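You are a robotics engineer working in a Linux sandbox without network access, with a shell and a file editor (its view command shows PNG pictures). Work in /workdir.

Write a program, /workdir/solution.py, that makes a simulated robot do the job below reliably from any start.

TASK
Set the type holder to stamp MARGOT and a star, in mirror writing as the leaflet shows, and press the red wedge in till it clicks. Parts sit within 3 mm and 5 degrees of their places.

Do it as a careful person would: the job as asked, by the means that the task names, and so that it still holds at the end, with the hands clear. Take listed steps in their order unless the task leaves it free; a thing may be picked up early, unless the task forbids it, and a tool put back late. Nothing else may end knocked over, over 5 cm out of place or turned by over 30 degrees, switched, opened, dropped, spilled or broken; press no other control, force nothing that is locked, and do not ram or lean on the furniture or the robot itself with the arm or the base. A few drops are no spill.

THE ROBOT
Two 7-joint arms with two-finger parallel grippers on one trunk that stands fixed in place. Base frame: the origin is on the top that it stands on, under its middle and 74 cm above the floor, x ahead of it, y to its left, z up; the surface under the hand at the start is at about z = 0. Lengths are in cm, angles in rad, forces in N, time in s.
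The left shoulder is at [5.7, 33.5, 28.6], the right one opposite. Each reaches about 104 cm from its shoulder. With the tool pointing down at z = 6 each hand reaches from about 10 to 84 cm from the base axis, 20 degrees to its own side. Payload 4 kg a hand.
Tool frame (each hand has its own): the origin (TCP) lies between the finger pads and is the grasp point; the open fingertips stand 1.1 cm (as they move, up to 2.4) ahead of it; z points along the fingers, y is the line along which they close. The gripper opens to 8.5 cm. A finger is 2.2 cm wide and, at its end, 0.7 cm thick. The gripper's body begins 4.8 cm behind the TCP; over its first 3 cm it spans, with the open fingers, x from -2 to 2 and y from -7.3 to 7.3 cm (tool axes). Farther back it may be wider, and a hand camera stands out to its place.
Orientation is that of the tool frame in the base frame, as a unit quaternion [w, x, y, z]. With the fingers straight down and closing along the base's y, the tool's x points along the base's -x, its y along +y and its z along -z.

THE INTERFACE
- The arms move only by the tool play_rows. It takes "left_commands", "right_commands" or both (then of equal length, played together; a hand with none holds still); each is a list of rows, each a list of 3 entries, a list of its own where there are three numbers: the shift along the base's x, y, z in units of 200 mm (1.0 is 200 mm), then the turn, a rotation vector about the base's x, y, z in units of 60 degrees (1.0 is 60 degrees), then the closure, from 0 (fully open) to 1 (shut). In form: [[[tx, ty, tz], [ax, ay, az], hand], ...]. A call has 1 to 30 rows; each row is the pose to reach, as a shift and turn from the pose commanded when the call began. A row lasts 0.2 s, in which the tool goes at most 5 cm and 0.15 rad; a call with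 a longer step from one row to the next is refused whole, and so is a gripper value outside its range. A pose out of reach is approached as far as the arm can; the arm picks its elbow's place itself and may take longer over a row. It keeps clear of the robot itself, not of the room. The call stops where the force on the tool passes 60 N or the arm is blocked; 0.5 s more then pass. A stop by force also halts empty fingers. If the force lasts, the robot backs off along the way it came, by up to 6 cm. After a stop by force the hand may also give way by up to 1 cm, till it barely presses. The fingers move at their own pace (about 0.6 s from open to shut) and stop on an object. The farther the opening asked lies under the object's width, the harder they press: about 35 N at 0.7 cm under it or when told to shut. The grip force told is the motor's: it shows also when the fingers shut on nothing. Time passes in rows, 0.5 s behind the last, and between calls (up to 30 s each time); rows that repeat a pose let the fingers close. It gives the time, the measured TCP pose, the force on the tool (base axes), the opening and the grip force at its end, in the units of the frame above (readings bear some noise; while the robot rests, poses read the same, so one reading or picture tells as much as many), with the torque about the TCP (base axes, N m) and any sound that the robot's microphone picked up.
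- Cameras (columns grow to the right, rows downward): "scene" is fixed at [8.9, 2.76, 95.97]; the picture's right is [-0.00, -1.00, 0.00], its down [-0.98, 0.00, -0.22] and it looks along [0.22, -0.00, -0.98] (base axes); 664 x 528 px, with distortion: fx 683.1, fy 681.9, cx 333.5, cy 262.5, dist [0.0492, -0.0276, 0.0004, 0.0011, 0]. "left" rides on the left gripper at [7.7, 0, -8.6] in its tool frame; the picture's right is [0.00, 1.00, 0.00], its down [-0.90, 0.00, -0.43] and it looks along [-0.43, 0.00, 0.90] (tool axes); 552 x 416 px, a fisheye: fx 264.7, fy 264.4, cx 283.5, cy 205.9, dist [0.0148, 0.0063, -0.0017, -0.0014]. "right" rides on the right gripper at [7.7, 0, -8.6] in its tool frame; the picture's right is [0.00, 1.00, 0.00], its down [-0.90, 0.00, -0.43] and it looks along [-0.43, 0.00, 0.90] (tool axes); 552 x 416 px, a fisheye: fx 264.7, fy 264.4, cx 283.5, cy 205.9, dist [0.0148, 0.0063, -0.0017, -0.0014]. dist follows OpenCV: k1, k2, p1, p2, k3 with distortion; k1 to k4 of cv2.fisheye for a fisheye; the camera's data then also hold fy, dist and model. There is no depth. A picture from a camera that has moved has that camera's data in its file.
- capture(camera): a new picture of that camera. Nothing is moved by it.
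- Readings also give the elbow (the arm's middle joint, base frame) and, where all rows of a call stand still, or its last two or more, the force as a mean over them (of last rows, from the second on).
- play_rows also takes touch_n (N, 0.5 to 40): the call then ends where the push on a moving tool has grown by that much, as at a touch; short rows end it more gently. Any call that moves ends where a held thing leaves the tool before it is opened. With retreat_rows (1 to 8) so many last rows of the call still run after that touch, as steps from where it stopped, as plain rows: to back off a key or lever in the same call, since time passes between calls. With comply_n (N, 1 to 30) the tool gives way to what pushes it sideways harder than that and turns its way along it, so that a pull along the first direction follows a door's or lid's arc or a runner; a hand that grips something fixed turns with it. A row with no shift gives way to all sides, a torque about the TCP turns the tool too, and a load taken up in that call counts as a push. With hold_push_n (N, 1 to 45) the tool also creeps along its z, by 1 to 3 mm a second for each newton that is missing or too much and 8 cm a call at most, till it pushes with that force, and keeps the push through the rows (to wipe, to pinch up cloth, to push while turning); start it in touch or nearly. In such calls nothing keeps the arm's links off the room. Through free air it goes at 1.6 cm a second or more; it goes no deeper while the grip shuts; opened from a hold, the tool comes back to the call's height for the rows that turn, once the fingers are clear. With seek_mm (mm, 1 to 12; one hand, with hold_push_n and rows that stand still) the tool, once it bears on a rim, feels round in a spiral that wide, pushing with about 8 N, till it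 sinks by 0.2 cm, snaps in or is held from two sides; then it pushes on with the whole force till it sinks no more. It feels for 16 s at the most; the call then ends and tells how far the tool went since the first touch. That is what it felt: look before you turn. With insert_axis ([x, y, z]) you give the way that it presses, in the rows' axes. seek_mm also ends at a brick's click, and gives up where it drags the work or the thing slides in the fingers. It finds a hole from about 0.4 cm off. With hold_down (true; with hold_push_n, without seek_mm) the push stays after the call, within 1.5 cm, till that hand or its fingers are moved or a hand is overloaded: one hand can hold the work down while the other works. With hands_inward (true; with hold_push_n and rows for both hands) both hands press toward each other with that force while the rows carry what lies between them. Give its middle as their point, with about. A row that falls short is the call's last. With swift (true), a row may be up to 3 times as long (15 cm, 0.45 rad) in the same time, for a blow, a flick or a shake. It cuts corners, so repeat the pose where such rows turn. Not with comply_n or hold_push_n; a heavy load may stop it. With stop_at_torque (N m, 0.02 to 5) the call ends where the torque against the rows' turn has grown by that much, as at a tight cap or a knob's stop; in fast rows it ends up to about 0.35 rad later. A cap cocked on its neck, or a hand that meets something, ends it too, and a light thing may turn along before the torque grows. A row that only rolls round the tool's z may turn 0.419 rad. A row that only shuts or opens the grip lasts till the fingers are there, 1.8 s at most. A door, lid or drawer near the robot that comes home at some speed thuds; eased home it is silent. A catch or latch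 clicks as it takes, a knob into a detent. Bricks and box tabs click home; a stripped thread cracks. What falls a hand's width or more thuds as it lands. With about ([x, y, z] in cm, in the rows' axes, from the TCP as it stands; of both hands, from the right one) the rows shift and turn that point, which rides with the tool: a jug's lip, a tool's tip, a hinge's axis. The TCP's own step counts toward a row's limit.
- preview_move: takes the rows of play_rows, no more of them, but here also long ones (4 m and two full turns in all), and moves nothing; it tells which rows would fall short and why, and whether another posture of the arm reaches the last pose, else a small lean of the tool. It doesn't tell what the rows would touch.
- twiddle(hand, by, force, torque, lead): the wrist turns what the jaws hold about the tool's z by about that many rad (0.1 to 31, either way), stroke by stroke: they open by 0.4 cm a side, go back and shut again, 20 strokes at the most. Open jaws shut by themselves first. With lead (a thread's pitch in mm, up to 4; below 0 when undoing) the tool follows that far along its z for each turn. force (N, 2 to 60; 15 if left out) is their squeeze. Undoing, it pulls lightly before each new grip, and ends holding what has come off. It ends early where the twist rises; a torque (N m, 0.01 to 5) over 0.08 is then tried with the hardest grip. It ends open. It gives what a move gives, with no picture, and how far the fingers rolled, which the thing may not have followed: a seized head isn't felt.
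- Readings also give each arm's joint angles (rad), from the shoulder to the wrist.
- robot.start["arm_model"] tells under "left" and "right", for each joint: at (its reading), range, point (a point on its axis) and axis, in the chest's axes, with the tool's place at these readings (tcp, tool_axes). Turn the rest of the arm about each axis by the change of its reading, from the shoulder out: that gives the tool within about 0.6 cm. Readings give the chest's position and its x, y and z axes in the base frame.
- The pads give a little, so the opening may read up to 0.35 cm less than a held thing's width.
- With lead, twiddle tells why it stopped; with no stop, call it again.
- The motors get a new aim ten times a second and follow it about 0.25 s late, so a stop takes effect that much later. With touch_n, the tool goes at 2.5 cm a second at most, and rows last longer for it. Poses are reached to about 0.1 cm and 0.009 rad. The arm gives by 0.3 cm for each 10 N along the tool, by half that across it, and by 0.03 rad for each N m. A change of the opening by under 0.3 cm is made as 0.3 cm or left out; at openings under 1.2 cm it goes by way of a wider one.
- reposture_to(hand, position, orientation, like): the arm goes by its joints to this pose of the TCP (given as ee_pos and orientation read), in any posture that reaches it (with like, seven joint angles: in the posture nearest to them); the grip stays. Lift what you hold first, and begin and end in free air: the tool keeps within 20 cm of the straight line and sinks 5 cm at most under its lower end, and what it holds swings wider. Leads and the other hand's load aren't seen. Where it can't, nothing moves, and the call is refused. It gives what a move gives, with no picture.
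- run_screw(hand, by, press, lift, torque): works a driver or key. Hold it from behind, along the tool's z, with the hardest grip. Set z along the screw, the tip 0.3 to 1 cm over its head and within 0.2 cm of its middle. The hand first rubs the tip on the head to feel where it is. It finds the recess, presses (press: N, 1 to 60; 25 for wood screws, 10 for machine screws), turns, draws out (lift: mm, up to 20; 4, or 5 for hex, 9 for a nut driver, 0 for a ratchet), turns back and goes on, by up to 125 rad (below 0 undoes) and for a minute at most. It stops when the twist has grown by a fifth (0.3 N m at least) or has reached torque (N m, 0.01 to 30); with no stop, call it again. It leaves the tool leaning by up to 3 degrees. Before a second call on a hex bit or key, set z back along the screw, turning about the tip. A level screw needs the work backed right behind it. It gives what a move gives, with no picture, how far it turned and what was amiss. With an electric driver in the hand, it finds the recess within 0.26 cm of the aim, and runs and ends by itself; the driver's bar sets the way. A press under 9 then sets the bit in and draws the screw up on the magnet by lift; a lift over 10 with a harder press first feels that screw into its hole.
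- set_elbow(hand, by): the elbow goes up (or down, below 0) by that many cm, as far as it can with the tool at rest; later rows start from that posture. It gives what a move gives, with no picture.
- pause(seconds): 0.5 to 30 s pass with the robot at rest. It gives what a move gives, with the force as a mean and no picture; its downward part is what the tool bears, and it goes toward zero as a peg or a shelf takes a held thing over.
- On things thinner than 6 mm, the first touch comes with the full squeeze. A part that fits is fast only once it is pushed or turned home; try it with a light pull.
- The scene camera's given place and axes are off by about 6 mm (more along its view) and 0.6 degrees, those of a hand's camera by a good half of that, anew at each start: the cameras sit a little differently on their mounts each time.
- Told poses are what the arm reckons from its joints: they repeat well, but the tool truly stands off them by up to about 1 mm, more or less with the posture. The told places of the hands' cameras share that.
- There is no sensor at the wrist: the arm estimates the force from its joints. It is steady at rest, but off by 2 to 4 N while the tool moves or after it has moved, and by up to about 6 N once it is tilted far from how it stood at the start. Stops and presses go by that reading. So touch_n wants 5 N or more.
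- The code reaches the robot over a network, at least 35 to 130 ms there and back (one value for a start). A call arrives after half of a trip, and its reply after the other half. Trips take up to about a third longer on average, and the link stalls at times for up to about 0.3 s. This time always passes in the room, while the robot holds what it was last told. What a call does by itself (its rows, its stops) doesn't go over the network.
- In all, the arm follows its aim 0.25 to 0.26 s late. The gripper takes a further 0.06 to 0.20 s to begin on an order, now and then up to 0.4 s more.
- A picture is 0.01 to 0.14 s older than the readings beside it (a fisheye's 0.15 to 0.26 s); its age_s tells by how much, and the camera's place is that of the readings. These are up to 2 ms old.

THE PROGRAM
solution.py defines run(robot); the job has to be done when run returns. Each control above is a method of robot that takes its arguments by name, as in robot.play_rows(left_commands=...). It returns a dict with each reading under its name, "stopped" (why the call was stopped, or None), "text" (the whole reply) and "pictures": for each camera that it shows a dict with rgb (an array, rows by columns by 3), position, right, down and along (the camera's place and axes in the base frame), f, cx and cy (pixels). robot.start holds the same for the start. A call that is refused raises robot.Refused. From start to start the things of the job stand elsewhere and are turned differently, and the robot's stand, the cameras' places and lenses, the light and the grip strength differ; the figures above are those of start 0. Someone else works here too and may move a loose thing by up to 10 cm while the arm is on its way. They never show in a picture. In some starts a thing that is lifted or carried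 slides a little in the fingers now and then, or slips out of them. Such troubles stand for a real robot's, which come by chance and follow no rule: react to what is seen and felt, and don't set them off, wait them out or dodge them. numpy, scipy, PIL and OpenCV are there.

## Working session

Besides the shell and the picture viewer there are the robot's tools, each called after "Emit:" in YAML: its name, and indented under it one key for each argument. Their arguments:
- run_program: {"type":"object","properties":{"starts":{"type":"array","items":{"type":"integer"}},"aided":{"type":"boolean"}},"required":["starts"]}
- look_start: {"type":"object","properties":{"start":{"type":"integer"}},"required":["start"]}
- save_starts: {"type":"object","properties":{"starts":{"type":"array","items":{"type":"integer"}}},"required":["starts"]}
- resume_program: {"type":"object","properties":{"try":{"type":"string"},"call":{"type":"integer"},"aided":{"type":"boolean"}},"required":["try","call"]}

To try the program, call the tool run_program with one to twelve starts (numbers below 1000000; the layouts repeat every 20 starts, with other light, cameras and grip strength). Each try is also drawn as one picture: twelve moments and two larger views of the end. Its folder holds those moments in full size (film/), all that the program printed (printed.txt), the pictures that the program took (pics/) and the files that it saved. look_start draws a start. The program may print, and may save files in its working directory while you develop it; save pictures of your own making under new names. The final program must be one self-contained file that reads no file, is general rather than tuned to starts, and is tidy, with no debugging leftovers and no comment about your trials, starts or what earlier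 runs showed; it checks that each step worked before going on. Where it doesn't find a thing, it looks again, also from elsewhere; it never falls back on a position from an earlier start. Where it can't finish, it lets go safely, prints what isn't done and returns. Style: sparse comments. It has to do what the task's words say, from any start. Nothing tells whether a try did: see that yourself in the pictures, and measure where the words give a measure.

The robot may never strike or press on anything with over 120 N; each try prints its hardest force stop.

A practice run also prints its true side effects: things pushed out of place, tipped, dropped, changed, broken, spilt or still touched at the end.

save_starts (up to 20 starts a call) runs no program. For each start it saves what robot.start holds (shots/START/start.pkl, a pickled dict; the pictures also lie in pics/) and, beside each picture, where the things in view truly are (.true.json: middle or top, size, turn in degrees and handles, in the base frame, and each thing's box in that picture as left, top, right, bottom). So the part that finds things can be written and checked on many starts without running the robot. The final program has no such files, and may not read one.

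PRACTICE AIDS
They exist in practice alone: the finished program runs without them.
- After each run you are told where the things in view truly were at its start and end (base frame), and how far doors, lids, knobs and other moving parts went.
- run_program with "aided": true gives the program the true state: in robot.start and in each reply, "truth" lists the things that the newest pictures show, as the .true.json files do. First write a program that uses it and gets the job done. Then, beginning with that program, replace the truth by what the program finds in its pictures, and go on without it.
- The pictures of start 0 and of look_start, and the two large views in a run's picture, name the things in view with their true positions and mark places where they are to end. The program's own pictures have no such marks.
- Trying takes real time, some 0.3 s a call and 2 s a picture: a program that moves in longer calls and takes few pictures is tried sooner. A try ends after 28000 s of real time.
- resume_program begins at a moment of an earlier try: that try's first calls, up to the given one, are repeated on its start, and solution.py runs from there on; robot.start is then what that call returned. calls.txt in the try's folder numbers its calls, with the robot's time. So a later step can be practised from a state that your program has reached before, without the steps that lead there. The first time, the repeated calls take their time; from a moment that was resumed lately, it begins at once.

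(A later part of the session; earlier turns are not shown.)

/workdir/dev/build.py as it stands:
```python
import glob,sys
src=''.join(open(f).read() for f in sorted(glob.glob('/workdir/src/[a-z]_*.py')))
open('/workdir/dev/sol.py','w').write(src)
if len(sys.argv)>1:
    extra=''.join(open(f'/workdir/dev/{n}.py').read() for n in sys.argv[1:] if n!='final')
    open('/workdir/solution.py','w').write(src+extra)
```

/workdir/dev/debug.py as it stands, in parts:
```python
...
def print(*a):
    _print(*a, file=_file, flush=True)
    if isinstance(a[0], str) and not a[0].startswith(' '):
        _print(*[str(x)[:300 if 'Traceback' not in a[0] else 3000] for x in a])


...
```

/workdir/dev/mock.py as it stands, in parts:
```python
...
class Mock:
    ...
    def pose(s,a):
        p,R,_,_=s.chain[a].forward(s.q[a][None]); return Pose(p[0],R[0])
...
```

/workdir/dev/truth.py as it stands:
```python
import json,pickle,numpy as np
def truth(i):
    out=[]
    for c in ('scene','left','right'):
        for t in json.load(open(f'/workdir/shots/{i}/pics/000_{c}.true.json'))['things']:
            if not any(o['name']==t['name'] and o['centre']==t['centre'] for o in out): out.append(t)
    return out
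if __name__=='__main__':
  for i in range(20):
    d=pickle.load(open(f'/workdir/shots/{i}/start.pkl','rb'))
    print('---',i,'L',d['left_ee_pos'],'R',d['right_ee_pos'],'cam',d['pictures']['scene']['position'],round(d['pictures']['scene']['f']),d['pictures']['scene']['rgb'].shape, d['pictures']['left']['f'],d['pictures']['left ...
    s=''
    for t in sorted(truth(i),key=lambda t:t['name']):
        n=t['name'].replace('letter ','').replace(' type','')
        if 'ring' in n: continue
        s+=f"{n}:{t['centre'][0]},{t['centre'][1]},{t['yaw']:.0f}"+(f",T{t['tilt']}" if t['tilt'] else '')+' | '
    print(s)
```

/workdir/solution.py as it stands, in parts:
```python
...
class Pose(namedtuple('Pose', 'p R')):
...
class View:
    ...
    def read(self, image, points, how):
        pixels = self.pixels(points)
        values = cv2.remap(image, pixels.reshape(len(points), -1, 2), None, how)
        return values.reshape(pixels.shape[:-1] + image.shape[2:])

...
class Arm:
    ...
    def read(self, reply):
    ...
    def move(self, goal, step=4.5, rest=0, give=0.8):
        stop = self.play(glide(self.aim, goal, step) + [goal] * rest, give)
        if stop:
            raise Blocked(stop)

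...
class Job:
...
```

```bash
cd /workdir/dev; cat debug.py; cat all.sh; (time python3 mock.py 19 4) 2>&1 | tail -20
```

```text
import pickle as _pickle, time as _time, traceback as _tb
np.set_printoptions(precision=2, suppress=True, linewidth=200)
_plain_run = run
_file = open('trace.txt', 'w')
_print = print


def print(*a):
    _print(*a, file=_file, flush=True)
    if isinstance(a[0], str) and not a[0].startswith(' '):
        _print(*[str(x)[:300 if 'Traceback' not in a[0] else 3000] for x in a])


def _nm(t):
    n = t['name'].replace('letter ', '').replace(' type', '').replace('blank ', '').replace('locking ', '').replace('type ', '')
    return n.upper() if len(n) == 1 else n


class _Spy:
    def __init__(s, robot):
        s.robot, s.start, s.Refused, s.log, s.n, s.pic = robot, robot.start, robot.Refused, [], 0, 0
        s.truth, s.clock = robot.start.get('truth') or [], 0
        s.keep('start', {}, robot.start)

    def keep(s, name, k, r):
        r = dict(r)
        r['pictures'] = {c: dict(p, rgb=cv2.imencode('.png', p['rgb'])[1]) for c, p in (r.get('pictures') or {}).items()}
        s.log.append((name, k, r))

    def __getattr__(s, name):
        def call(**k):
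            s.n += 1
            try:
                r = getattr(s.robot, name)(**k)
            except s.Refused as e:
                print(f'      [{s.n}] REFUSED {name} {e}')
                s.log.append((name, k, str(e)))
                raise
            s.keep(name, k, r)
            s.clock = r.get('clock', s.clock)
            if name == 'capture':
                s.pic += 1
                s.truth = r.get('truth') or []
            a = k.get('hand') or ('left' if k.get('left_commands') else 'right')
            if name != 'capture' and (r['stopped'] and 'as was asked' not in r['stopped'] or r.get('heard') or 'out of reach' in r['text'] or name == 'reposture_to'):
                print(f'      [{s.n}] {name} {a} stop={r["stopped"]} heard={r.get("heard")} at {r[a + "_ee_pos"]} F {r[a + "_ft_force"]} open {r[a + "_opening"]}',
                      r['text'][:300] if 'out of reach' in r['text'] else '')
            return r
        return call


def _describe(x):
    if isinstance(x, Arm): return x.side
    if isinstance(x, Thing): return f'{x.name}@{x.pose.p}/{np.degrees(bearing(x.pose.R[:, 0])):.0f}{"" if x.upright else " lying"} r{x.rating:.2f}'
    if isinstance(x, Pose): return f'{x.p}'
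    if isinstance(x, tuple): return '(' + ' '.join(map(_describe, x)) + ')'
    if isinstance(x, float): return f'{x:.2f}'
    if isinstance(x, (int, str, bool, np.bool_)) or x is None or isinstance(x, np.ndarray) and x.size < 8: return str(x)
    return '.'


def _trace(spy):
    def wrap(name):
        f = getattr(Job, name)

        def g(self, *a, **k):
            n, t = spy.n, _time.process_time()
            try:
                r = f(self, *a, **k)
            except Trouble as e:
                print(f'  {spy.clock:.0f}s [{n}-{spy.n}] p{spy.pic} {name}', *map(_describe, a), '!!', e)
                raise
            extra = ''
            for x in a:
                if isinstance(x, Thing) and spy.truth and name in ('inspect', 'study'):
                    tr = min(spy.truth, key=lambda tr: apart(np.array(tr['centre']), x.pose.p))
                    extra += f' truth {_nm(tr)} d{x.pose.p - tr["centre"]} yaw {tr["yaw"]} tilt {tr["tilt"]}'
            if name in ('in_place', 'track_holder', 'check_row') and self.table.holder:
                for tr in spy.truth:
                    if _nm(tr) == 'holder':
                        H = flat_pose(*tr['centre'][:2], 0, np.radians(tr['yaw'])) @ Pose(-3.35 * X, np.eye(3))
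                        e = H.inverse() @ self.table.holder.pose
                        extra += f' holder err {e.p[:2]} {np.degrees(bearing(e.R[:, 0])):.1f}'
                        if name != 'track_holder':
                            row = sorted((tuple(H.inverse().at(u['centre']).round(2).tolist()), _nm(u), (u['yaw'] - tr['yaw'] + 180) % 360 - 180, u['tilt']) for u in spy.truth if _nm(u) in SIZE)
                            extra += ' ' + ' '.join(f'{n}{p}{y:.0f}/{ti}' for p, n, y, ti in [u for u in row if -1 < u[0][0] < 18 and abs(u[0][1]) < 2.5][-2:])
            if name == 'calibrate':
                extra += f' mount {a[0].camera.mount[:3]} {np.degrees(a[0].camera.mount[3:])}'
            if name in ('get_bearings', 'search'):
                extra += ' ' + ' '.join(t.name for t in self.table.things) + f' missing {self.table.missing()}'
            print(f'  {spy.clock:.0f}s [{n}-{spy.n}] p{spy.pic} {name}', *map(_describe, a), '->', _describe(r), extra,
                  f'cpu {_time.process_time() - t:.1f}' if _time.process_time() - t > 3 else '')
            return r
        setattr(Job, name, g)
    for name in ('get_bearings search look_from calibrate inspect study park choose grab put_down track_holder measure_held lower_into '
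                 'press in_place find_face pick_off_holder pinch').split():
        if hasattr(Job, name):
            wrap(name)


def run(robot):
    spy, t = _Spy(robot), _time.time()
    _trace(spy)
    try:
        _plain_run(spy)
    except Exception:
        print(_tb.format_exc())
    print(f'clock {spy.clock:.0f} calls {spy.n} pics {spy.pic} real {_time.time() - t:.0f}')
    _pickle.dump(spy.log, open('log.pkl', 'wb'))
#!/bin/bash
# all.sh [mock options]
cd /workdir/dev; python3 build.py
python3 mock.py 0 2 4 6 8 10 12 14 16 18 "$@" > /tmp/ma.txt 2>&1 &
python3 mock.py 1 3 5 7 9 11 13 15 17 19 "$@" > /tmp/mb.txt 2>&1; wait
cat /tmp/ma.txt /tmp/mb.txt | grep -v -E '^(=== |The row is set)' | cut -c1-200
=== start 19
The row is set and the wedge has clicked.
RESULT 19 OK clock 277 calls 198 pics 42 reposes 1 cpu 44 hits 0
=== start 4
O: there is no free way
The row is set and the wedge has clicked.
RESULT 4 OK clock 440 calls 261 pics 46 reposes 13 cpu 55 hits 0

real	1m40.385s
user	1m37.016s
sys	0m2.238s
```

```bash
cd /workdir/dev; sed -i "s/'press in_place find_face pick_off_holder pinch'/'press in_place find_face pick_off_holder pinch press_from_above check_row'/" debug.py
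cat > soft.py <<'E'


_press = Job.press
_soft = np.random.default_rng().random() < 0.6


def _soft_press(self, arm, home):
    if _soft and arm.load and arm.squeeze > 23:
        print('soft: in-grip press skipped at', arm.pose.p[2] - home.p[2])
        sunk = arm.pose.p[2] < home.p[2] + 0.8
        arm.move(Pose(arm.aim.p * [1, 1, 0] + (arm.pose.p[2] - 0.05) * Z, arm.aim.R), 0.3)
        return sunk
    return _press(self, arm, home)


Job.press = _soft_press
E
python3 build.py debug soft; cp -r ../src /tmp/src_023; python3 -c "import ast;ast.parse(open('/workdir/solution.py').read())"
```

```text
(no output)
```

Emit:
run_program:
  starts: [179,185,190,174,175,176,177,178,180,181]
  aided: true

```text
start 179: the program ran to its end; ended at 733 s after 391 calls; force stops 0; side effects: none; picture: runs/023_start179/film.png
truly, at the start (base frame, cm): type holder middle [13.9, -9.7, 1.0], turned 1.0 degrees; blank spacer middle [34.8, -4.7, 1.1], turned 38.0 degrees; star type middle [40.7, -27.6, 1.3], turned 34.0 degrees; letter t type middle [41.6, 14.6, 1.3], turned -28.0 degrees; letter o type middle [24.8, 1.0, 1.3], turned -4.0 degrees; letter g type middle [38.8, 25.3, 1.3], turned 94.0 degrees; letter r type middle [39.3, 5.5, 1.3], turned -65.0 degrees; letter a type middle [29.8, 1.0, 1.3], turned 71.0 degrees; letter m type middle [35.8, -9.7, 1.3], turned 161.0 degrees; blank spacer middle [41.6, -10.0, 1.1], turned 64.0 degrees; locking wedge middle [28.2, -21.5, 0.7], turned 16.0 degrees; name stamp leaflet middle [56.0, -0.2, 13.3], turned -90.0 degrees; letter l type middle [38.0, -15.5, 1.3], turned -90.0 degrees
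truly, at the end (base frame, cm): type holder middle [13.9, -9.7, 1.0], turned 1.0 degrees; blank spacer middle [11.1, -9.7, 1.9], turned 1.0 degrees; star type middle [12.8, -9.8, 2.1], turned 1.0 degrees; letter t type middle [14.6, -9.7, 2.1], turned 1.0 degrees; letter o type middle [16.4, -9.7, 2.1], turned 1.0 degrees; letter g type middle [18.3, -9.7, 2.1], turned 1.0 degrees; letter r type middle [19.9, -9.7, 2.1], turned 1.0 degrees; letter a type middle [21.7, -9.6, 2.1], turned 1.0 degrees; letter m type middle [23.8, -9.7, 2.1], turned 1.0 degrees; blank spacer middle [25.5, -9.6, 1.9], turned -179.0 degrees; locking wedge middle [27.0, -9.6, 1.9], turned 1.0 degrees; letter k type middle [21.0, 26.5, 1.3], turned -90.0 degrees; cream leather ring middle [30.5, 47.9, 0.5], turned -90.0 degrees
star: stopped in row 3 (left hand): the held thing left the tool; the commanded pose is now the measured one
star: the part has slipped
G: the part has slipped
soft: in-grip press skipped at 0.1200000000000152
The row is set and the wedge has clicked.
clock 733 calls 391 pics 72 real 1040

start 185: the program ran to its end; ended at 498 s after 265 calls; force stops 0; side effects: none; picture: runs/023_start185/film.png
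truly, at the start (base frame, cm): type holder middle [30.0, -4.2, 1.0], turned -90.0 degrees; blank spacer middle [38.8, -6.8, 1.1], turned -145.0 degrees; star type middle [30.8, -36.4, 1.3], turned 77.0 degrees; letter t type middle [19.2, 0.1, 1.3], turned 119.0 degrees; letter o type middle [24.0, -1.1, 1.3], turned -113.0 degrees; letter g type middle [17.7, -7.1, 1.3], turned 157.0 degrees; letter r type middle [38.8, 5.6, 1.3], turned 72.0 degrees; letter a type middle [13.2, -24.6, 1.3], turned 12.0 degrees; letter m type middle [29.7, 21.3, 1.3], turned -107.0 degrees; blank spacer middle [6.2, -14.4, 1.1], turned 140.0 degrees; locking wedge middle [35.5, -17.8, 0.7], turned 8.0 degrees; name stamp leaflet middle [55.5, -5.9, 13.3], turned -88.0 degrees; letter l type middle [38.0, -25.5, 1.3], turned -90.0 degrees; letter k type middle [21.0, 16.5, 1.3], turned -90.0 degrees; brown leather ring middle [38.0, 37.9, 0.5], turned -90.0 degrees; cream leather ring middle [30.5, 37.9, 0.5], turned -90.0 degrees
truly, at the end (base frame, cm): type holder middle [30.0, -4.2, 1.0], turned -90.0 degrees; blank spacer middle [30.0, -1.4, 1.9], turned -90.0 degrees; star type middle [30.0, -3.1, 2.1], turned -90.0 degrees; letter t type middle [30.0, -4.9, 2.1], turned -90.0 degrees; letter o type middle [30.0, -6.7, 2.1], turned -90.0 degrees; letter g type middle [30.0, -8.6, 2.1], turned -90.0 degrees; letter r type middle [30.0, -10.3, 2.1], turned -90.0 degrees; letter a type middle [30.0, -12.0, 2.1], turned -90.0 degrees; letter m type middle [30.0, -14.1, 2.1], turned -90.0 degrees; blank spacer middle [30.0, -15.9, 1.9], turned 90.0 degrees; locking wedge middle [30.0, -17.3, 1.9], turned -90.0 degrees; cream leather ring middle [30.5, 37.9, 0.5], turned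 -90.0 degrees; brown leather ring middle [23.0, 37.9, 0.5], turned -90.0 degrees; black leather ring middle [30.5, 44.7, 0.5], turned -90.0 degrees; brown leather ring middle [23.0, 44.7, 0.5], turned -90.0 degrees; brown leather ring middle [38.0, 37.9, 0.5], turned -90.0 degrees
star: stopped in row 3 (right hand): the held thing left the tool; the commanded pose is now the measured one
The row is set and the wedge has clicked.
clock 498 calls 265 pics 49 real 711

start 190: the program ran to its end; ended at 383 s after 222 calls; force stops 0; side effects: none; picture: runs/023_start190/film.png
truly, at the start (base frame, cm): type holder middle [34.2, -6.6, 1.0], turned -113.0 degrees; blank spacer middle [49.7, 6.3, 1.1], turned 113.0 degrees; star type middle [42.3, -44.1, 1.3], turned 113.0 degrees; letter t type middle [20.0, -26.2, 1.3], turned -11.0 degrees; letter o type middle [37.1, -41.0, 1.3], turned -36.0 degrees; letter g type middle [13.8, -7.6, 1.3], turned 34.0 degrees; letter r type middle [34.6, -29.0, 1.3], turned 180.0 degrees; letter a type middle [45.6, -13.2, 1.3], turned 156.0 degrees; letter m type middle [21.4, 7.6, 1.3], turned -69.0 degrees; blank spacer middle [46.9, 1.5, 1.1], turned 136.0 degrees; locking wedge middle [21.9, 1.8, 0.7], turned 122.0 degrees; letter l type middle [43.0, -30.5, 1.3], turned -90.0 degrees; name stamp leaflet middle [60.1, -17.9, 13.3], turned -91.0 degrees; letter k type middle [26.0, 11.5, 1.3], turned -90.0 degrees
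truly, at the end (base frame, cm): type holder middle [34.2, -6.6, 1.0], turned -113.0 degrees; blank spacer middle [29.7, -17.4, 1.9], turned 67.0 degrees; star type middle [34.6, -5.7, 2.1], turned -113.0 degrees; letter t type middle [33.9, -7.3, 2.1], turned -113.0 degrees; letter o type middle [33.2, -8.9, 2.1], turned 67.0 degrees; letter g type middle [32.5, -10.7, 2.1], turned -113.0 degrees; letter r type middle [31.9, -12.3, 2.1], turned -113.0 degrees; letter a type middle [31.1, -13.9, 2.1], turned -113.0 degrees; letter m type middle [30.4, -15.8, 2.1], turned -113.0 degrees; blank spacer middle [35.2, -4.1, 1.9], turned 67.0 degrees; locking wedge middle [29.1, -18.8, 1.9], turned -113.0 degrees; brown leather ring middle [28.0, 39.7, 0.5], turned -90.0 degrees; brown leather ring middle [28.0, 32.9, 0.5], turned -90.0 degrees; black leather ring middle [35.5, 39.7, 0.5], turned -90.0 degrees; cream leather ring middle [35.5, 32.9, 0.5], turned -90.0 degrees; cream leather ring middle [28.0, 46.5, 0.5], turned -90.0 degrees
The row is set and the wedge has clicked.
clock 383 calls 222 pics 41 real 600

start 174: the program ran to its end; ended at 458 s after 280 calls; force stops 0; side effects: none; picture: runs/023_start174/film.png
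truly, at the start (base frame, cm): type holder middle [26.1, -0.9, 1.0], turned -90.0 degrees; blank spacer middle [21.2, 4.6, 1.1], turned 13.0 degrees; star type middle [14.0, -2.1, 1.3], turned 13.0 degrees; letter t type middle [36.5, 24.9, 1.3], turned 71.0 degrees; letter o type middle [6.4, -13.0, 1.3], turned -93.0 degrees; letter g type middle [8.3, 0.7, 1.3], turned 173.0 degrees; letter r type middle [28.2, 27.5, 1.3], turned -163.0 degrees; letter a type middle [20.6, -16.2, 1.3], turned 30.0 degrees; letter m type middle [33.9, -8.7, 1.3], turned -55.0 degrees; blank spacer middle [7.5, -18.0, 1.1], turned -69.0 degrees; locking wedge middle [20.7, -1.7, 0.7], turned 90.0 degrees; name stamp leaflet middle [48.8, 0.7, 13.3], turned -94.0 degrees; letter l type middle [33.0, -15.5, 1.3], turned -90.0 degrees; letter k type middle [16.0, 26.5, 1.3], turned -90.0 degrees
truly, at the end (base frame, cm): type holder middle [26.1, -0.9, 1.0], turned -90.0 degrees; blank spacer middle [26.1, 1.8, 1.9], turned 90.0 degrees; star type middle [26.1, 0.1, 2.1], turned -90.0 degrees; letter t type middle [26.1, -1.7, 2.1], turned -90.0 degrees; letter o type middle [26.1, -3.4, 2.1], turned -90.0 degrees; letter g type middle [26.1, -5.3, 2.1], turned -90.0 degrees; letter r type middle [26.1, -7.0, 2.1], turned -90.0 degrees; letter a type middle [26.1, -8.8, 2.1], turned -90.0 degrees; letter m type middle [26.1, -10.9, 2.1], turned -90.0 degrees; blank spacer middle [26.1, -12.6, 1.9], turned -90.0 degrees; locking wedge middle [26.1, -14.1, 1.9], turned 90.0 degrees; cream leather ring middle [25.5, 47.9, 0.5], turned -90.0 degrees
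soft: in-grip press skipped at 0.9900000000000047
soft: in-grip press skipped at 1.0800000000000054
soft: in-grip press skipped at 1.2000000000000055
soft: in-grip press skipped at 0.11000000000000565
The row is set and the wedge has clicked.
clock 458 calls 280 pics 46 real 679

start 175: the program ran to its end; ended at 441 s after 248 calls; force stops 0; side effects: none; picture: runs/023_start175/film.png
truly, at the start (base frame, cm): type holder middle [37.6, 7.9, 1.0], turned -101.0 degrees; blank spacer middle [43.9, 30.8, 1.1], turned -121.0 degrees; star type middle [17.4, -8.1, 1.3], turned -90.0 degrees; letter t type middle [45.7, -2.1, 1.3], turned -173.0 degrees; letter o type middle [23.0, -8.0, 1.3], turned 22.0 degrees; letter g type middle [22.5, 5.5, 1.3], turned 97.0 degrees; letter r type middle [28.9, 15.7, 1.3], turned -128.0 degrees; letter a type middle [42.4, -22.2, 1.3], turned 23.0 degrees; letter m type middle [20.3, 19.4, 1.3], turned 83.0 degrees; blank spacer middle [34.8, -17.2, 1.1], turned 157.0 degrees; locking wedge middle [25.8, -26.6, 0.7], turned 97.0 degrees; letter l type middle [43.0, -15.5, 1.3], turned -90.0 degrees; name stamp leaflet middle [59.2, -1.7, 13.3], turned -90.0 degrees; letter k type middle [26.0, 26.5, 1.3], turned -90.0 degrees; brown leather ring middle [43.0, 47.9, 0.5], turned -90.0 degrees; cream leather ring middle [35.5, 47.9, 0.5], turned -90.0 degrees
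truly, at the end (base frame, cm): type holder middle [37.6, 7.9, 1.0], turned -101.0 degrees; blank spacer middle [35.4, -3.6, 1.9], turned -101.0 degrees; star type middle [37.8, 8.9, 2.1], turned -101.0 degrees; letter t type middle [37.4, 7.2, 2.1], turned -101.0 degrees; letter o type middle [37.1, 5.4, 2.1], turned 79.0 degrees; letter g type middle [36.8, 3.6, 2.1], turned -101.0 degrees; letter r type middle [36.5, 1.9, 2.1], turned -101.0 degrees; letter a type middle [36.1, 0.2, 2.1], turned -101.0 degrees; letter m type middle [35.8, -1.9, 2.1], turned -101.0 degrees; blank spacer middle [38.1, 10.6, 1.9], turned -101.0 degrees; locking wedge middle [35.1, -5.0, 1.9], turned 79.0 degrees; letter k type middle [26.0, 26.5, 1.3], turned -90.0 degrees; brown leather ring middle [28.0, 47.9, 0.5], turned -90.0 degrees
spacer: the jaws found 1.36 cm instead of 2.20
soft: in-grip press skipped at 0.1899999999999853
The row is set and the wedge has clicked.
clock 441 calls 248 pics 44 real 618

start 176: the program ran to its end; ended at 417 s after 225 calls; force stops 0; side effects: none; picture: runs/023_start176/film.png
truly, at the start (base frame, cm): type holder middle [33.1, 2.7, 1.0], turned -83.0 degrees; blank spacer middle [26.3, 8.9, 1.1], turned 18.0 degrees; star type middle [30.4, -22.1, 1.3], turned 19.0 degrees; letter t type middle [7.0, 19.0, 1.3], turned -134.0 degrees; letter o type middle [18.7, -19.2, 1.3], turned -51.0 degrees; letter g type middle [17.6, -2.6, 1.3], turned 81.0 degrees; letter r type middle [23.0, 17.7, 1.3], turned -53.0 degrees; letter a type middle [19.7, -28.0, 1.3], turned -179.0 degrees; letter m type middle [32.6, 20.7, 1.3], turned -6.0 degrees; blank spacer middle [25.3, -1.9, 1.1], turned 124.0 degrees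; locking wedge middle [42.1, -1.4, 0.7], turned -84.0 degrees; name stamp leaflet middle [56.1, -1.1, 13.3], turned -90.0 degrees; letter k type middle [21.0, 26.5, 1.3], turned -90.0 degrees; letter l type middle [38.0, -15.5, 1.3], turned -90.0 degrees; brown leather ring middle [38.0, 47.9, 0.5], turned -90.0 degrees; cream leather ring middle [30.5, 47.9, 0.5], turned -90.0 degrees
truly, at the end (base frame, cm): type holder middle [33.1, 2.7, 1.0], turned -83.0 degrees; blank spacer middle [34.5, -8.9, 1.9], turned 97.0 degrees; star type middle [33.0, 3.8, 2.1], turned -83.0 degrees; letter t type middle [33.2, 2.0, 2.1], turned -83.0 degrees; letter o type middle [33.4, 0.2, 2.1], turned -83.0 degrees; letter g type middle [33.6, -1.6, 2.1], turned -83.0 degrees; letter r type middle [33.8, -3.3, 2.1], turned -83.0 degrees; letter a type middle [34.0, -5.0, 2.1], turned -83.0 degrees; letter m type middle [34.3, -7.1, 2.1], turned -83.0 degrees; blank spacer middle [32.8, 5.5, 1.9], turned 97.0 degrees; locking wedge middle [34.7, -10.3, 1.9], turned 97.0 degrees; letter k type middle [21.0, 26.5, 1.3], turned -90.0 degrees
soft: in-grip press skipped at 0.12000000000000544
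The row is set and the wedge has clicked.
clock 417 calls 225 pics 40 real 597

start 177: the program ran to its end; ended at 482 s after 291 calls; force stops 0; side effects: none; picture: runs/023_start177/film.png
truly, at the start (base frame, cm): type holder middle [35.0, -4.2, 1.0], turned -90.0 degrees; blank spacer middle [32.0, 27.4, 1.1], turned -103.0 degrees; star type middle [40.7, -1.5, 1.3], turned -109.0 degrees; letter t type middle [30.2, -28.7, 1.3], turned 139.0 degrees; letter o type middle [29.7, 3.7, 1.3], turned 66.0 degrees; letter g type middle [34.0, 22.0, 1.3], turned 68.0 degrees; letter r type middle [41.7, 12.3, 1.3], turned -37.0 degrees; letter a type middle [42.4, -8.4, 1.3], turned -175.0 degrees; letter m type middle [42.5, 4.5, 1.3], turned -109.0 degrees; blank spacer middle [11.2, -17.5, 1.1], turned 154.0 degrees; locking wedge middle [21.6, -11.3, 0.7], turned -9.0 degrees; name stamp leaflet middle [59.4, -13.4, 13.3], turned -92.0 degrees; brown leather ring middle [43.0, 37.9, 0.5], turned -90.0 degrees; letter l type middle [43.0, -25.5, 1.3], turned -90.0 degrees; cream leather ring middle [35.5, 37.9, 0.5], turned -90.0 degrees; black leather ring middle [43.0, 44.7, 0.5], turned -90.0 degrees
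truly, at the end (base frame, cm): type holder middle [35.0, -4.3, 1.0], turned -90.0 degrees; blank spacer middle [35.0, -15.9, 1.9], turned -90.0 degrees; star type middle [35.0, -3.2, 2.1], turned -90.0 degrees; letter t type middle [35.0, -5.0, 2.1], turned -90.0 degrees; letter o type middle [35.0, -6.8, 2.1], turned 90.0 degrees; letter g type middle [35.0, -8.7, 2.1], turned -90.0 degrees; letter r type middle [35.0, -10.3, 2.1], turned -90.0 degrees; letter a type middle [35.0, -12.1, 2.1], turned -90.0 degrees; letter m type middle [35.0, -14.2, 2.1], turned -90.0 degrees; blank spacer middle [35.0, -1.5, 1.9], turned -90.0 degrees; locking wedge middle [35.0, -17.4, 1.9], turned 90.0 degrees; brown leather ring middle [28.0, 37.9, 0.5], turned -90.0 degrees; brown leather ring middle [28.0, 44.7, 0.5], turned -90.0 degrees; cream leather ring middle [35.5, 37.9, 0.5], turned -90.0 degrees
T: stopped in row 3 (right hand): the held thing left the tool; the commanded pose is now the measured one
wedge: the part has slipped
soft: in-grip press skipped at 1.0000000000000053
soft: in-grip press skipped at 0.15000000000000568
The row is set and the wedge has clicked.
clock 482 calls 291 pics 50 real 722

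start 178: the program ran to its end; ended at 405 s after 241 calls; force stops 0; side effects: none; picture: runs/023_start178/film.png
truly, at the start (base frame, cm): type holder middle [32.4, -1.5, 1.0], turned 100.0 degrees; blank spacer middle [18.8, 4.4, 1.1], turned -39.0 degrees; star type middle [27.2, -22.3, 1.3], turned 32.0 degrees; letter t type middle [12.9, -7.3, 1.3], turned -37.0 degrees; letter o type middle [43.3, -21.8, 1.3], turned 72.0 degrees; letter g type middle [44.6, 9.7, 1.3], turned -116.0 degrees; letter r type middle [27.3, 17.5, 1.3], turned -60.0 degrees; letter a type middle [40.4, 5.3, 1.3], turned -137.0 degrees; letter m type middle [22.6, 15.6, 1.3], turned -169.0 degrees; blank spacer middle [7.5, -12.2, 1.1], turned 114.0 degrees; locking wedge middle [39.9, -5.8, 0.7], turned -166.0 degrees; letter l type middle [43.0, -15.5, 1.3], turned -90.0 degrees; name stamp leaflet middle [61.1, 0.9, 13.3], turned -91.0 degrees; letter k type middle [26.0, 26.5, 1.3], turned -90.0 degrees
truly, at the end (base frame, cm): type holder middle [32.4, -1.5, 1.0], turned 100.0 degrees; blank spacer middle [32.8, -4.2, 1.9], turned -80.0 degrees; star type middle [32.6, -2.5, 2.1], turned 100.0 degrees; letter t type middle [32.3, -0.7, 2.1], turned 100.0 degrees; letter o type middle [32.0, 1.0, 2.1], turned 100.0 degrees; letter g type middle [31.7, 2.9, 2.1], turned 100.0 degrees; letter r type middle [31.4, 4.5, 2.1], turned 100.0 degrees; letter a type middle [31.1, 6.2, 2.1], turned 100.0 degrees; letter m type middle [30.7, 8.3, 2.1], turned 100.0 degrees; blank spacer middle [30.4, 10.0, 1.9], turned 100.0 degrees; locking wedge middle [30.2, 11.5, 1.9], turned -80.0 degrees; letter k type middle [26.0, 26.5, 1.3], turned -90.0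 degrees; brown leather ring middle [28.0, 47.9, 0.5], turned -90.0 degrees
M: the part has slipped
soft: in-grip press skipped at 0.0699999999999914
The row is set and the wedge has clicked.
clock 405 calls 241 pics 47 real 594

start 180: the program ran to its end; ended at 332 s after 211 calls; force stops 0; side effects: none; picture: runs/023_start180/film.png
truly, at the start (base frame, cm): type holder middle [35.6, 6.5, 1.0], turned -92.0 degrees; blank spacer middle [47.5, 7.2, 1.1], turned 35.0 degrees; star type middle [29.0, 6.4, 1.3], turned 105.0 degrees; letter t type middle [33.4, 32.3, 1.3], turned 26.0 degrees; letter o type middle [31.9, -11.0, 1.3], turned 98.0 degrees; letter g type middle [23.1, -1.0, 1.3], turned 24.0 degrees; letter r type middle [41.6, 15.0, 1.3], turned 49.0 degrees; letter a type middle [16.0, -0.5, 1.3], turned 78.0 degrees; letter m type middle [44.6, 2.0, 1.3], turned -56.0 degrees; blank spacer middle [41.0, 6.5, 1.1], turned -163.0 degrees; locking wedge middle [28.1, -26.5, 0.7], turned -51.0 degrees; name stamp leaflet middle [60.4, 0.5, 13.3], turned -90.0 degrees; letter l type middle [43.0, -15.5, 1.3], turned -90.0 degrees; letter k type middle [26.0, 26.5, 1.3], turned -90.0 degrees; brown leather ring middle [43.0, 47.9, 0.5], turned -90.0 degrees; cream leather ring middle [35.5, 47.9, 0.5], turned -90.0 degrees
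truly, at the end (base frame, cm): type holder middle [35.6, 6.5, 1.0], turned -92.0 degrees; blank spacer middle [35.3, -5.2, 1.9], turned 88.0 degrees; star type middle [35.7, 7.6, 2.1], turned -92.0 degrees; letter t type middle [35.6, 5.7, 2.1], turned -92.0 degrees; letter o type middle [35.6, 4.0, 2.1], turned 88.0 degrees; letter g type middle [35.5, 2.1, 2.1], turned -92.0 degrees; letter r type middle [35.5, 0.4, 2.1], turned -92.0 degrees; letter a type middle [35.4, -1.3, 2.1], turned -92.0 degrees; letter m type middle [35.3, -3.4, 2.1], turned -92.0 degrees; blank spacer middle [35.7, 9.3, 1.9], turned -92.0 degrees; locking wedge middle [35.2, -6.7, 1.9], turned 88.0 degrees; letter k type middle [26.0, 26.5, 1.3], turned -90.0 degrees; brown leather ring middle [28.0, 47.9, 0.5], turned -90.0 degrees
The row is set and the wedge has clicked.
clock 332 calls 211 pics 37 real 531

start 181: the program ran to its end; ended at 400 s after 240 calls; force stops 0; side effects: none; picture: runs/023_start181/film.png
truly, at the start (base frame, cm): type holder middle [32.9, -1.5, 1.0], turned 82.0 degrees; blank spacer middle [47.3, 15.2, 1.1], turned -74.0 degrees; star type middle [46.8, -24.5, 1.3], turned -160.0 degrees; letter t type middle [41.4, -3.9, 1.3], turned -78.0 degrees; letter o type middle [24.9, 7.2, 1.3], turned -33.0 degrees; letter g type middle [38.3, 25.8, 1.3], turned 21.0 degrees; letter r type middle [38.0, 32.7, 1.3], turned 160.0 degrees; letter a type middle [20.5, 8.9, 1.3], turned 27.0 degrees; letter m type middle [18.5, 18.8, 1.3], turned 30.0 degrees; blank spacer middle [39.0, -29.7, 1.1], turned 56.0 degrees; locking wedge middle [18.7, -14.6, 0.7], turned 121.0 degrees; letter l type middle [43.0, -15.5, 1.3], turned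 -90.0 degrees; name stamp leaflet middle [60.4, 0.5, 13.3], turned -90.0 degrees; letter k type middle [26.0, 26.5, 1.3], turned -90.0 degrees; brown leather ring middle [43.0, 47.9, 0.5], turned -90.0 degrees; cream leather ring middle [35.5, 47.9, 0.5], turned -90.0 degrees
truly, at the end (base frame, cm): type holder middle [32.9, -1.5, 1.0], turned 82.0 degrees; blank spacer middle [34.5, 10.1, 1.9], turned -98.0 degrees; star type middle [32.8, -2.5, 2.1], turned 82.0 degrees; letter t type middle [33.0, -0.7, 2.1], turned 82.0 degrees; letter o type middle [33.3, 1.0, 2.1], turned -98.0 degrees; letter g type middle [33.5, 2.9, 2.1], turned 82.0 degrees; letter r type middle [33.7, 4.6, 2.1], turned 82.0 degrees; letter a type middle [34.0, 6.3, 2.1], turned 82.0 degrees; letter m type middle [34.3, 8.4, 2.1], turned 82.0 degrees; blank spacer middle [32.5, -4.2, 1.9], turned 82.0 degrees; locking wedge middle [34.7, 11.6, 1.9], turned 82.0 degrees; letter k type middle [26.0, 26.5, 1.3], turned -90.0 degrees
wedge: the jaws found 1.96 cm instead of 2.80
soft: in-grip press skipped at 0.03000000000000913
The row is set and the wedge has clicked.
clock 400 calls 240 pics 41 real 595
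```

```bash
cd /workdir/runs; for s in 179 185 190 174 175 176 177 178 180 181; do echo == $s; grep -E 'press|snap|pop' 023_start$s/trace.txt | cut -c1-200 | tail -7; tail -n 3 023_start$s/trace.txt | head -1 | cut -c1-250; done; ls 023_start179; cat 023_start179/printed.txt | tail -5
```

```text
== 179
soft: in-grip press skipped at 0.1200000000000152
  713s [377-378] p71 press left [26.96 -9.56  4.52] -> True  
      [384] play_rows left stop=None heard=snap at [27.46, -9.63, 5.47] F [-1.4, 4.9, 15.9] open 0.65 
  724s [383-385] p71 press left [27.43 -9.63  5.37] -> True  
  726s [380-387] p71 press_from_above left -> None  
      [390] reposture_to left stop=None heard=None at [27.01, 37.03, 44.02] F [-0.5, -0.8, -1.2] open 3.4 
== 185
      [259] play_rows left stop=None heard=snap at [30.01, -17.21, 4.46] F [-1.2, 5.6, 16.3] open 2.81 
  484s [257-260] p48 press left [ 30.01 -17.18   4.52] -> True  
The row is set and the wedge has clicked.
== 190
  356s [203-207] p40 press right [ 29.12 -18.9    4.52] -> True  
      [213] play_rows right stop=None heard=snap at [28.92, -19.28, 5.44] F [-2.3, -1.1, 26.2] open 0.65 
  367s [212-214] p40 press right [ 28.9  -19.2    5.37] -> True  
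  369s [209-216] p40 press_from_above right -> None  
      [221] reposture_to right stop=None heard=None at [26.96, -37.01, 44.05] F [1.8, 0.9, -1.0] open 3.43 
== 174
soft: in-grip press skipped at 1.2000000000000055
  427s [257-258] p44 press left [ 26.06 -14.32   4.52] -> False  
soft: in-grip press skipped at 0.11000000000000565
  441s [267-268] p45 press left [ 26.04 -13.99   4.52] -> True  
      [275] play_rows left stop=None heard=snap at [26.12, -14.58, 5.45] F [-3.4, 4.8, 19.7] open 0.55 
  452s [273-276] p45 press left [ 26.13 -14.6    5.37] -> True  
  454s [270-278] p45 press_from_above left -> None  
The row is set and the wedge has clicked.
== 175
soft: in-grip press skipped at 0.1899999999999853
  424s [236-237] p43 press left [35.14 -5.04  4.52] -> True  
      [243] play_rows left stop=None heard=snap at [35.23, -5.6, 5.49] F [-1.8, 1.8, 15.8] open 0.56 
  434s [242-244] p43 press left [35.17 -5.53  5.37] -> True  
  437s [239-246] p43 press_from_above left -> None  
The row is set and the wedge has clicked.
== 176
soft: in-grip press skipped at 0.12000000000000544
  394s [210-211] p39 press left [ 34.7  -10.45   4.52] -> True  
      [218] play_rows left stop=None heard=snap at [34.8, -10.89, 5.5] F [-2.4, 5.1, 19.7] open 0.56 
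  406s [216-219] p39 press left [ 34.7  -10.88   5.37] -> True  
  408s [213-221] p39 press_from_above left -> None  
      [224] reposture_to left stop=None heard=None at [27.04, 37.03, 43.99] F [1.0, -0.6, -1.2] open 3.35 
== 177
soft: in-grip press skipped at 1.0000000000000053
  448s [265-266] p48 press left [ 35.03 -17.45   4.52] -> False  
soft: in-grip press skipped at 0.15000000000000568
  464s [277-278] p49 press left [ 35.   -17.47   4.52] -> True  
      [286] play_rows left stop=None heard=snap at [35.02, -18.04, 5.47] F [-6.4, 9.1, 24.6] open 0.65 
  476s [283-287] p49 press left [ 34.95 -17.94   5.37] -> True  
  478s [280-289] p49 press_from_above left -> None  
The row is set and the wedge has clicked.
== 178
soft: in-grip press skipped at 0.0699999999999914
  390s [229-230] p46 press left [30.18 11.62  4.52] -> True  
      [236] play_rows left stop=None heard=snap at [30.26, 12.03, 5.47] F [-1.9, 3.6, 20.6] open 0.61 
  399s [235-237] p46 press left [30.19 12.05  5.37] -> True  
  402s [232-239] p46 press_from_above left -> None  
The row is set and the wedge has clicked.
== 180
      [204] play_rows left stop=None heard=snap at [35.24, -6.61, 4.44] F [-3.0, 5.7, 19.9] open 2.81 
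  322s [202-205] p36 press left [35.24 -6.65  4.52] -> True  
      [210] reposture_to left stop=None heard=None at [26.94, 36.98, 43.98] F [1.6, 0.7, -0.6] open 3.4 
== 181
soft: in-grip press skipped at 0.03000000000000913
  384s [228-229] p40 press left [34.78 11.5   4.52] -> True  
      [235] play_rows left stop=None heard=snap at [34.88, 11.96, 5.49] F [-2.9, 4.1, 20.4] open 0.56 
  394s [234-236] p40 press left [34.85 12.03  5.37] -> True  
  396s [231-238] p40 press_from_above left -> None  
The row is set and the wedge has clicked.
calls.txt
film
film.png
log.pkl
pics
printed.txt
solution.py
trace.txt
star: the part has slipped
G: the part has slipped
soft: in-grip press skipped at 0.1200000000000152
The row is set and the wedge has clicked.
clock 733 calls 391 pics 72 real 1040
```

```bash
cd /workdir; cat src/c_view.py src/d_room.py src/h_table.py; head -12 src/b_body.py
```

```text
# The robot's middle stand: foot, bracket, the pole that leans back, and its head.
MAST = np.array([(3.2 * np.cos(a), 3.2 * np.sin(a), 2.2, 2.6) for a in np.arange(0, 6.2, 0.7)] +
                [(x, y, 8.0, 2.1) for x in np.arange(-11.2, 6, 2.1) for y in (-1.6, 1.6)] +
                [(-0.23 * z, 0, 9.5 + z, 2.6) for z in np.arange(0, 72, 2.6)] + [(-12, 0, 92, 14)])


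class Camera:
    """A camera's corrections: of its colours, from the paper and walls in a wide view, and of its place and turn."""
    WHITE = np.array([1.05, 1, 0.9])

    def __init__(self, picture):
        colours = cv2.blur(picture['rgb'], (5, 5))[::4, ::4].reshape(-1, 3).astype(float)
        colours = colours[(colours.max(1) < 245) & (colours.min(1) > 25)]
        pale = colours[colours[:, 2] >= np.percentile(colours[:, 2], 80)]
        self.gains = np.float32(np.clip(self.WHITE / np.median(pale / pale[:, 1:2], 0), 0.75, 1.3))
        self.mount = np.zeros(6)


class View:
    """A camera's picture, without the parts that the hiders (balls) cover."""

    def __init__(self, picture, camera, hiders):
        self.picture, self.mount = picture, camera.mount
        self.rgb = cv2.GaussianBlur(picture['rgb'] * camera.gains, (0, 0), 0.6)
        self.told = Pose(np.array(picture['position']),
                         np.stack([picture[k] for k in ('right', 'down', 'along')], 1))
        rows, columns = self.rgb.shape[:2]
        self.clear = np.zeros((rows, columns), np.uint8)
        cv2.circle(self.clear, (round(picture['cx']), round(picture['cy'])), round(1.04 * picture['f']), 1, -1)
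        self.clear[:3] = self.clear[-3:] = self.clear[:, :3] = self.clear[:, -3:] = 0
        around = np.linspace(0, 2 * np.pi, 16, endpoint=False)[:, None]
        for ball in hiders:
            ray = ball[:3] - self.told.p
            distance = np.linalg.norm(ray)
            if distance > 1.2 * ball[3] and ray @ self.told.R[:, 2] > -ball[3]:
                a = unit(np.cross(ray, self.told.R[:, 1] + 0.01))
                ring = (np.cos(around) * a + np.sin(around) * np.cross(unit(ray), a)) * 1.1 * ball[3]
                cv2.fillConvexPoly(self.clear, self.pixels(ball[:3] + ring).round().astype(np.int32), 0)

    @property
    def eye(self):
        return self.told @ Pose(self.mount[:3], turn(self.mount[3:]))

    def pixels(self, points):
        c, k = self.picture, [float(v) for v in self.picture['dist']]
        eye = self.eye
        local = ((points - eye.p) @ eye.R).astype(np.float32)
        radius = np.hypot(local[..., 0], local[..., 1]) + 1e-9
        angle = np.arctan2(radius, local[..., 2])
        if c['model'] != 'fisheye':
            angle, k = np.tan(np.minimum(angle, 1.2)), [k[0], k[1], k[4], 0]
        square = np.minimum(angle * angle, 2.0)
        scale = angle * (1 + square * (k[0] + square * (k[1] + square * (k[2] + square * k[3])))) / radius
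        return local[..., :2] * scale[..., None] * np.float32([c['f'], c['fy']]) + np.float32([c['cx'], c['cy']])

    def read(self, image, points, how):
        pixels = self.pixels(points)
        values = cv2.remap(image, pixels.reshape(len(points), -1, 2), None, how)
        return values.reshape(pixels.shape[:-1] + image.shape[2:])

    def colours(self, points):
        return self.read(self.rgb, points, cv2.INTER_CUBIC)

    def shows(self, points):
        return self.read(self.clear, points, cv2.INTER_NEAREST) > 0

    def detail(self, points):
        """Pixels per cm on a level surface there."""
        ray = self.eye.p - points
        return self.picture['f'] * ray[..., 2] / np.sum(ray * ray, -1)

    def at_height(self, point, z):
        ray = point - self.eye.p
        return point + ray * (z - point[2]) / ray[2]


def level_grid(x0, x1, y0, y1, pitch, z):
    x, y = np.meshgrid(np.arange(x0, x1, pitch), np.arange(y0, y1, pitch), indexing='ij')
    return np.stack([x, y, np.full_like(x, z, dtype=float)], -1)


def morph(image, how, size):
    return cv2.morphologyEx(image, how, np.ones((size, size), np.uint8))


def box_gaps(pose, size, points):
    outside = np.abs((points - pose.p) @ pose.R) - size / 2
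    return np.linalg.norm(np.maximum(outside, 0), axis=-1) + np.minimum(outside.max(-1), 0)


class Room:
    """The walls beside and behind the table and the leaflets that lean on it, as pictures show them."""
    PITCH, WALL_GAP, LEAN, LEAFLET_TOP = 0.5, 3.2, 0.5, 27.0

    def __init__(self):
        self.grid = level_grid(-10, 90, -80, 80, self.PITCH, 0)
        self.free = self.grid[..., 0] < 30
        self.wood = np.zeros_like(self.free)
        self.votes = np.zeros(self.free.shape)
        self.leaflet_margin = 1.3

    def add(self, view):
        detail = view.detail(self.grid)
        shown = view.shows(self.grid) & (detail > 1.5)
        red, green, blue = np.moveaxis(view.colours(self.grid), -1, 0)
        wood = shown & (red > 1.7 * blue) & (green > 0.67 * red) & (green < 0.9 * red) & (red > 45)
        wood = morph(wood.astype(np.uint8), cv2.MORPH_OPEN, 7) > 0
        if wood.sum() < 200:
            return
        paper = ((blue > 1.45 * np.median(blue[wood])) | ~shown).astype(np.uint8)
        paper = morph(morph(paper, cv2.MORPH_CLOSE, 5), cv2.MORPH_OPEN, 15)
        self.free |= (paper == 0) & (morph(wood.astype(np.uint8), cv2.MORPH_CLOSE, 15) > 0)
        self.votes += shown * np.where(paper, -1, 1)
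        self.wood |= wood & (self.grid[..., 0] > 15) & (detail > view.picture['f'] / 130)

    def find_walls(self):
        if not self.wood.any():
            raise Trouble('the table is not to be seen')
        x, y, _ = self.grid[self.wood].T
        self.right, self.back = y.min() - self.WALL_GAP, x.max() + self.WALL_GAP

    def find_leaflets(self):
        blocked = ~self.free & (self.votes <= 0) & (self.grid[..., 1] > self.right + self.WALL_GAP + 2)
        blocked = np.logical_or.accumulate(morph(blocked.astype(np.uint8), cv2.MORPH_OPEN, 9) > 0, 0)
        self.gaps = (ndimage.distance_transform_edt(~blocked) - ndimage.distance_transform_edt(blocked)) * self.PITCH

    def leaflet_gap(self, points):
        x, y, z = np.moveaxis(points - self.grid[0, 0], -1, 0)
        cells = np.array([x - self.LEAN * np.minimum(z, self.LEAFLET_TOP), y]) / self.PITCH
        beside = ndimage.map_coordinates(self.gaps, cells.reshape(2, -1), order=1, mode='nearest')
        return np.maximum(0.9 * beside.reshape(z.shape), z - self.LEAFLET_TOP)

    def clearances(self, points):
        """How much nearer the points may come to the side wall, the back wall and the leaflets."""
        return np.stack([points[..., 1] - self.right - 1.5, self.back - points[..., 0] - 1.5,
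                         self.leaflet_gap(points) - self.leaflet_margin])

    def allow_nearer(self):
        """Gives up some of the margin to the leaflets; returns whether any was left."""
        before, self.leaflet_margin = self.leaflet_margin, max(self.leaflet_margin - 0.35, -0.4)
        return self.leaflet_margin < before

    def note_bump(self, balls):
        """Takes whatever is nearest to these balls for what they met, and keeps farther from it."""
        gaps = (self.clearances(balls[:, :3]) - balls[:, 3]).min(1)
        side, back, leaflet = np.clip(gaps + 1, 0, 6) * (gaps == gaps.min()) * (gaps < 10)
        self.right, self.back, self.leaflet_margin = self.right + side, self.back - back, self.leaflet_margin + leaflet

    def in_sight(self, eye, points):
        """Whether no leaflet covers these points, seen from eye."""
        shown = self.leaflet_gap(points) > -0.5
        for z in (5, 10, 15, 20, 26):
            if z < eye[2]:
                share = (z - points[..., 2:]) / (eye[2] - points[..., 2:])
                shown &= self.leaflet_gap(points + share * (eye - points)) > 0
        return shown


def row_length(count):
    return sum(SIZE[name][0] for name in ROW[:count])


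def slot(index, gap=0.0):
    """The place of the row's part number index, in the holder's frame."""
    size = SIZE[ROW[index]]
    along = POCKET if ROW[index] == 'wedge' else row_length(index) + size[0] / 2 + gap
    return flat_pose(along, 0, FLOOR + size[2] / 2, 0)


def apart(a, b):
    return float(np.linalg.norm((a - b)[:2]))


class Table:
    """What the pictures have told so far: the loose parts, the holder, and how the hands' cameras really sit."""

    def __init__(self, room):
        self.room, self.things, self.holder = room, [], None
        self.seen = np.zeros(room.grid.shape[:2])
        self.sightings, self.doubted = [], []
        self.filled, self.heading, self.lost = 0, None, None

    def named(self, name):
        things = [thing for thing in self.things if thing.name == name]
        centre = self.holder.pose.p if self.holder else Planner.HUB
        return sorted(things, key=lambda thing: apart(thing.pose.p, centre) - 6 * min(thing.detail, 10))

    def missing(self):
        wanted = ROW[self.filled:]
        names = {name for name in wanted if len(self.named(name)) < wanted.count(name)}
        return names | ({'holder'} if self.holder is None else set())

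    def on_holder(self, view, point):
        if self.holder is None:
            return False
        x, y, _ = self.holder.pose.inverse().at(view.at_height(point, 2.6))
        on_handle = np.abs(self.holder.pose.inverse().at(view.at_height(point, 1.3))[:2] + [6, 0]) < [5.5, 1.3]
        return -4 < x < CHANNEL + 1.2 and abs(y) < HALF_WIDTH + 0.3 or on_handle.all()

    def take_in(self, view, holder=False):
        """Updates the things from a picture and returns those that it shows."""
        if holder or self.holder is None:
            found = find_holder(view, self.room, self.heading)
            if found and (self.holder is None or found.detail > 0.7 * self.holder.detail
                          or apart(found.pose.p, self.holder.pose.p) > 2):
                self.holder = found
                self.things = [thing for thing in self.things if not self.on_holder(view, thing.pose.p)]
        grid = self.room.grid + 2 * Z
        shown = view.shows(grid) & self.room.in_sight(view.eye.p, grid)
        self.seen = np.maximum(self.seen, view.detail(grid) * (morph(np.uint8(shown), cv2.MORPH_ERODE, 9) > 0))
        news = [new for new in find_types(view, self.room) + find_blocks(view, self.room, self.lost)
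                if not self.on_holder(view, new.pose.p)]
        shown = [thing for thing in (self.merge(view, new) for new in news) if thing]
        for thing in shown:
            if thing.readable and thing.detail > 6 and thing.rating > 0.9:
                self.things = [other for other in self.things if other.name != thing.name or other in shown]
        self.adjust_cameras()
        return shown

    def merge(self, view, new):
        if new.detail < 10 and any(name == new.name and apart(new.pose.p, p) < 2 for name, p in self.doubted):
            return None
        old = next((thing for thing in self.things if apart(thing.pose.p, new.pose.p) < 1.6), None)
        if old and (old.name, old.readable) != (new.name, new.readable):
            rival = old.readable and new.name in TYPE_WIDTH and new.name != old.name
            if old.detail > new.detail or rival and (not new.readable or new.rating < min(old.rating, 0.95) - 0.02):
                return None
            self.things.remove(old)
            old = None
        if old is None:
            self.things.append(new)
        elif new.detail > 0.85 * old.detail and not old.studied:
            old.pose, old.rating, old.detail = new.pose, new.rating, new.detail
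        if new.readable and new.detail > 5:
            mark = new.pose.at(SIZE[new.name][2] / 2 * Z + STAR_MIDDLE * (new.name == 'star'))
            self.sightings.append(((old or new).mark, view, view.eye.inverse().at(mark)))
        return old or new

    def forget(self, thing):
        if thing in self.things:
            self.things.remove(thing)

    def doubt(self, thing):
        self.forget(thing)
        self.doubted.append((thing.name, thing.pose.p))

    def count_in(self):
        self.filled, self.heading, self.lost = self.filled + 1, bearing(self.holder.pose.R[:, 0]), None

    def adjust_cameras(self):
        """Corrects the cameras' mounts so that all sightings of each unmoved type agree."""
        if not self.sightings:
            return
        first, blocks, seen_at, sigmas = {}, [], [], []

        def columns(key, sigma):
            if key not in first:
                first[key] = len(sigmas)
                sigmas.extend(sigma)
            return slice(first[key], first[key] + len(sigma))

        for mark, view, local in self.sightings:
            ray = view.told.R @ local
            ray *= (2.5 - view.told.p[2]) / ray[2]
            flatten = (np.eye(3) - np.outer(ray, Z) / ray[2])[:2]
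            effect = np.hstack([flatten @ view.told.R, flatten @ np.cross(view.told.R.T, ray).T])
            blocks.append([(columns(id(view.mount), [0.3] * 3 + [0.005] * 3), effect),
                           (columns(view, [0.04] * 3 + [0.0012] * 3), effect), (columns(mark, [1e3] * 2), -np.eye(2))])
            seen_at.append((view.told.p + ray)[:2])
        A = np.zeros((len(blocks), 2, len(sigmas)))
        for row, entries in zip(A, blocks):
            for where, block in entries:
                row[:, where] = block
        seen_at, weights = np.array(seen_at), np.full(len(A), 1 / 0.05)
        for _ in range(4):
            weighted = (A * weights[:, None, None]).reshape(-1, len(sigmas))
            x = np.linalg.solve(weighted.T @ weighted + np.diag(np.array(sigmas) ** -2.0),
                                -weighted.T @ (seen_at * weights[:, None]).ravel())
            weights = 1 / np.hypot(0.05, 0.7 * np.linalg.norm(A @ x + seen_at, axis=1))
        for _, view, _ in self.sightings:
            view.mount[:] = x[columns(id(view.mount), [0] * 6)]

    def boxes(self, margin, but=None, holder=True):
        boxes = [(thing.pose, SIZE[thing.name]) for thing in self.things if thing is not but]
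        if holder and self.holder:
            row = row_length(self.filled)
            for middle, size in (((CHANNEL / 2, 0, 1), (CHANNEL + 2 * END_WALL, 2 * HALF_WIDTH, RIM)),
                                 ((-6, 0, 1.1), (10.5, 1.9, 2.2)), ((row / 2, 0, 1.65), (row, 2.2, 3.3 * (row > 0)))):
                boxes.append((self.holder.pose @ flat_pose(*middle, 0), np.array(size)))
        return [(pose, size + 2 * margin) for pose, size in boxes]

    def free_spots(self, thing):
        """Well-seen places with room around them, the nearest first."""
        spots = np.vstack([thing.pose.p * [1, 1, 0], level_grid(20, 44, -24, 25, 3, 0).reshape(-1, 3)])
        cells = np.clip(((spots - self.room.grid[0, 0]) / self.room.PITCH).astype(int)[:, :2], 0,
                        np.array(self.seen.shape) - 1)
        room = np.min([box_gaps(pose, size, spots + Z) for pose, size in self.boxes(0, thing)] +
                      [self.room.leaflet_gap(spots) - 4], 0)
        spots = spots[(room > 4) & (self.seen[tuple(cells.T)] > 4)]
        return spots[np.argsort(np.linalg.norm(spots - thing.pose.p, axis=1))]


STROKE = 8.55


def hand_balls(opening):
    """The gripper as balls (x, y, z, radius) in the tool frame."""
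    y, z = opening / 2, fingertip(opening)
    finger = [(x, y + 0.35, z - 0.38, 0.38) for x in (-0.75, 0, 0.75)]
    finger += [(x, y + 0.4, z - 1.4, 0.55) for x in (-0.6, 0.6)]
    finger += [(x, y + 0.65, z - 2.7, 0.8) for x in (-0.5, 0.5)]
    finger += [(x, 0.5 * y + 1.0, z - 5.4, 1.3) for x in (-0.9, 0.9)]
```

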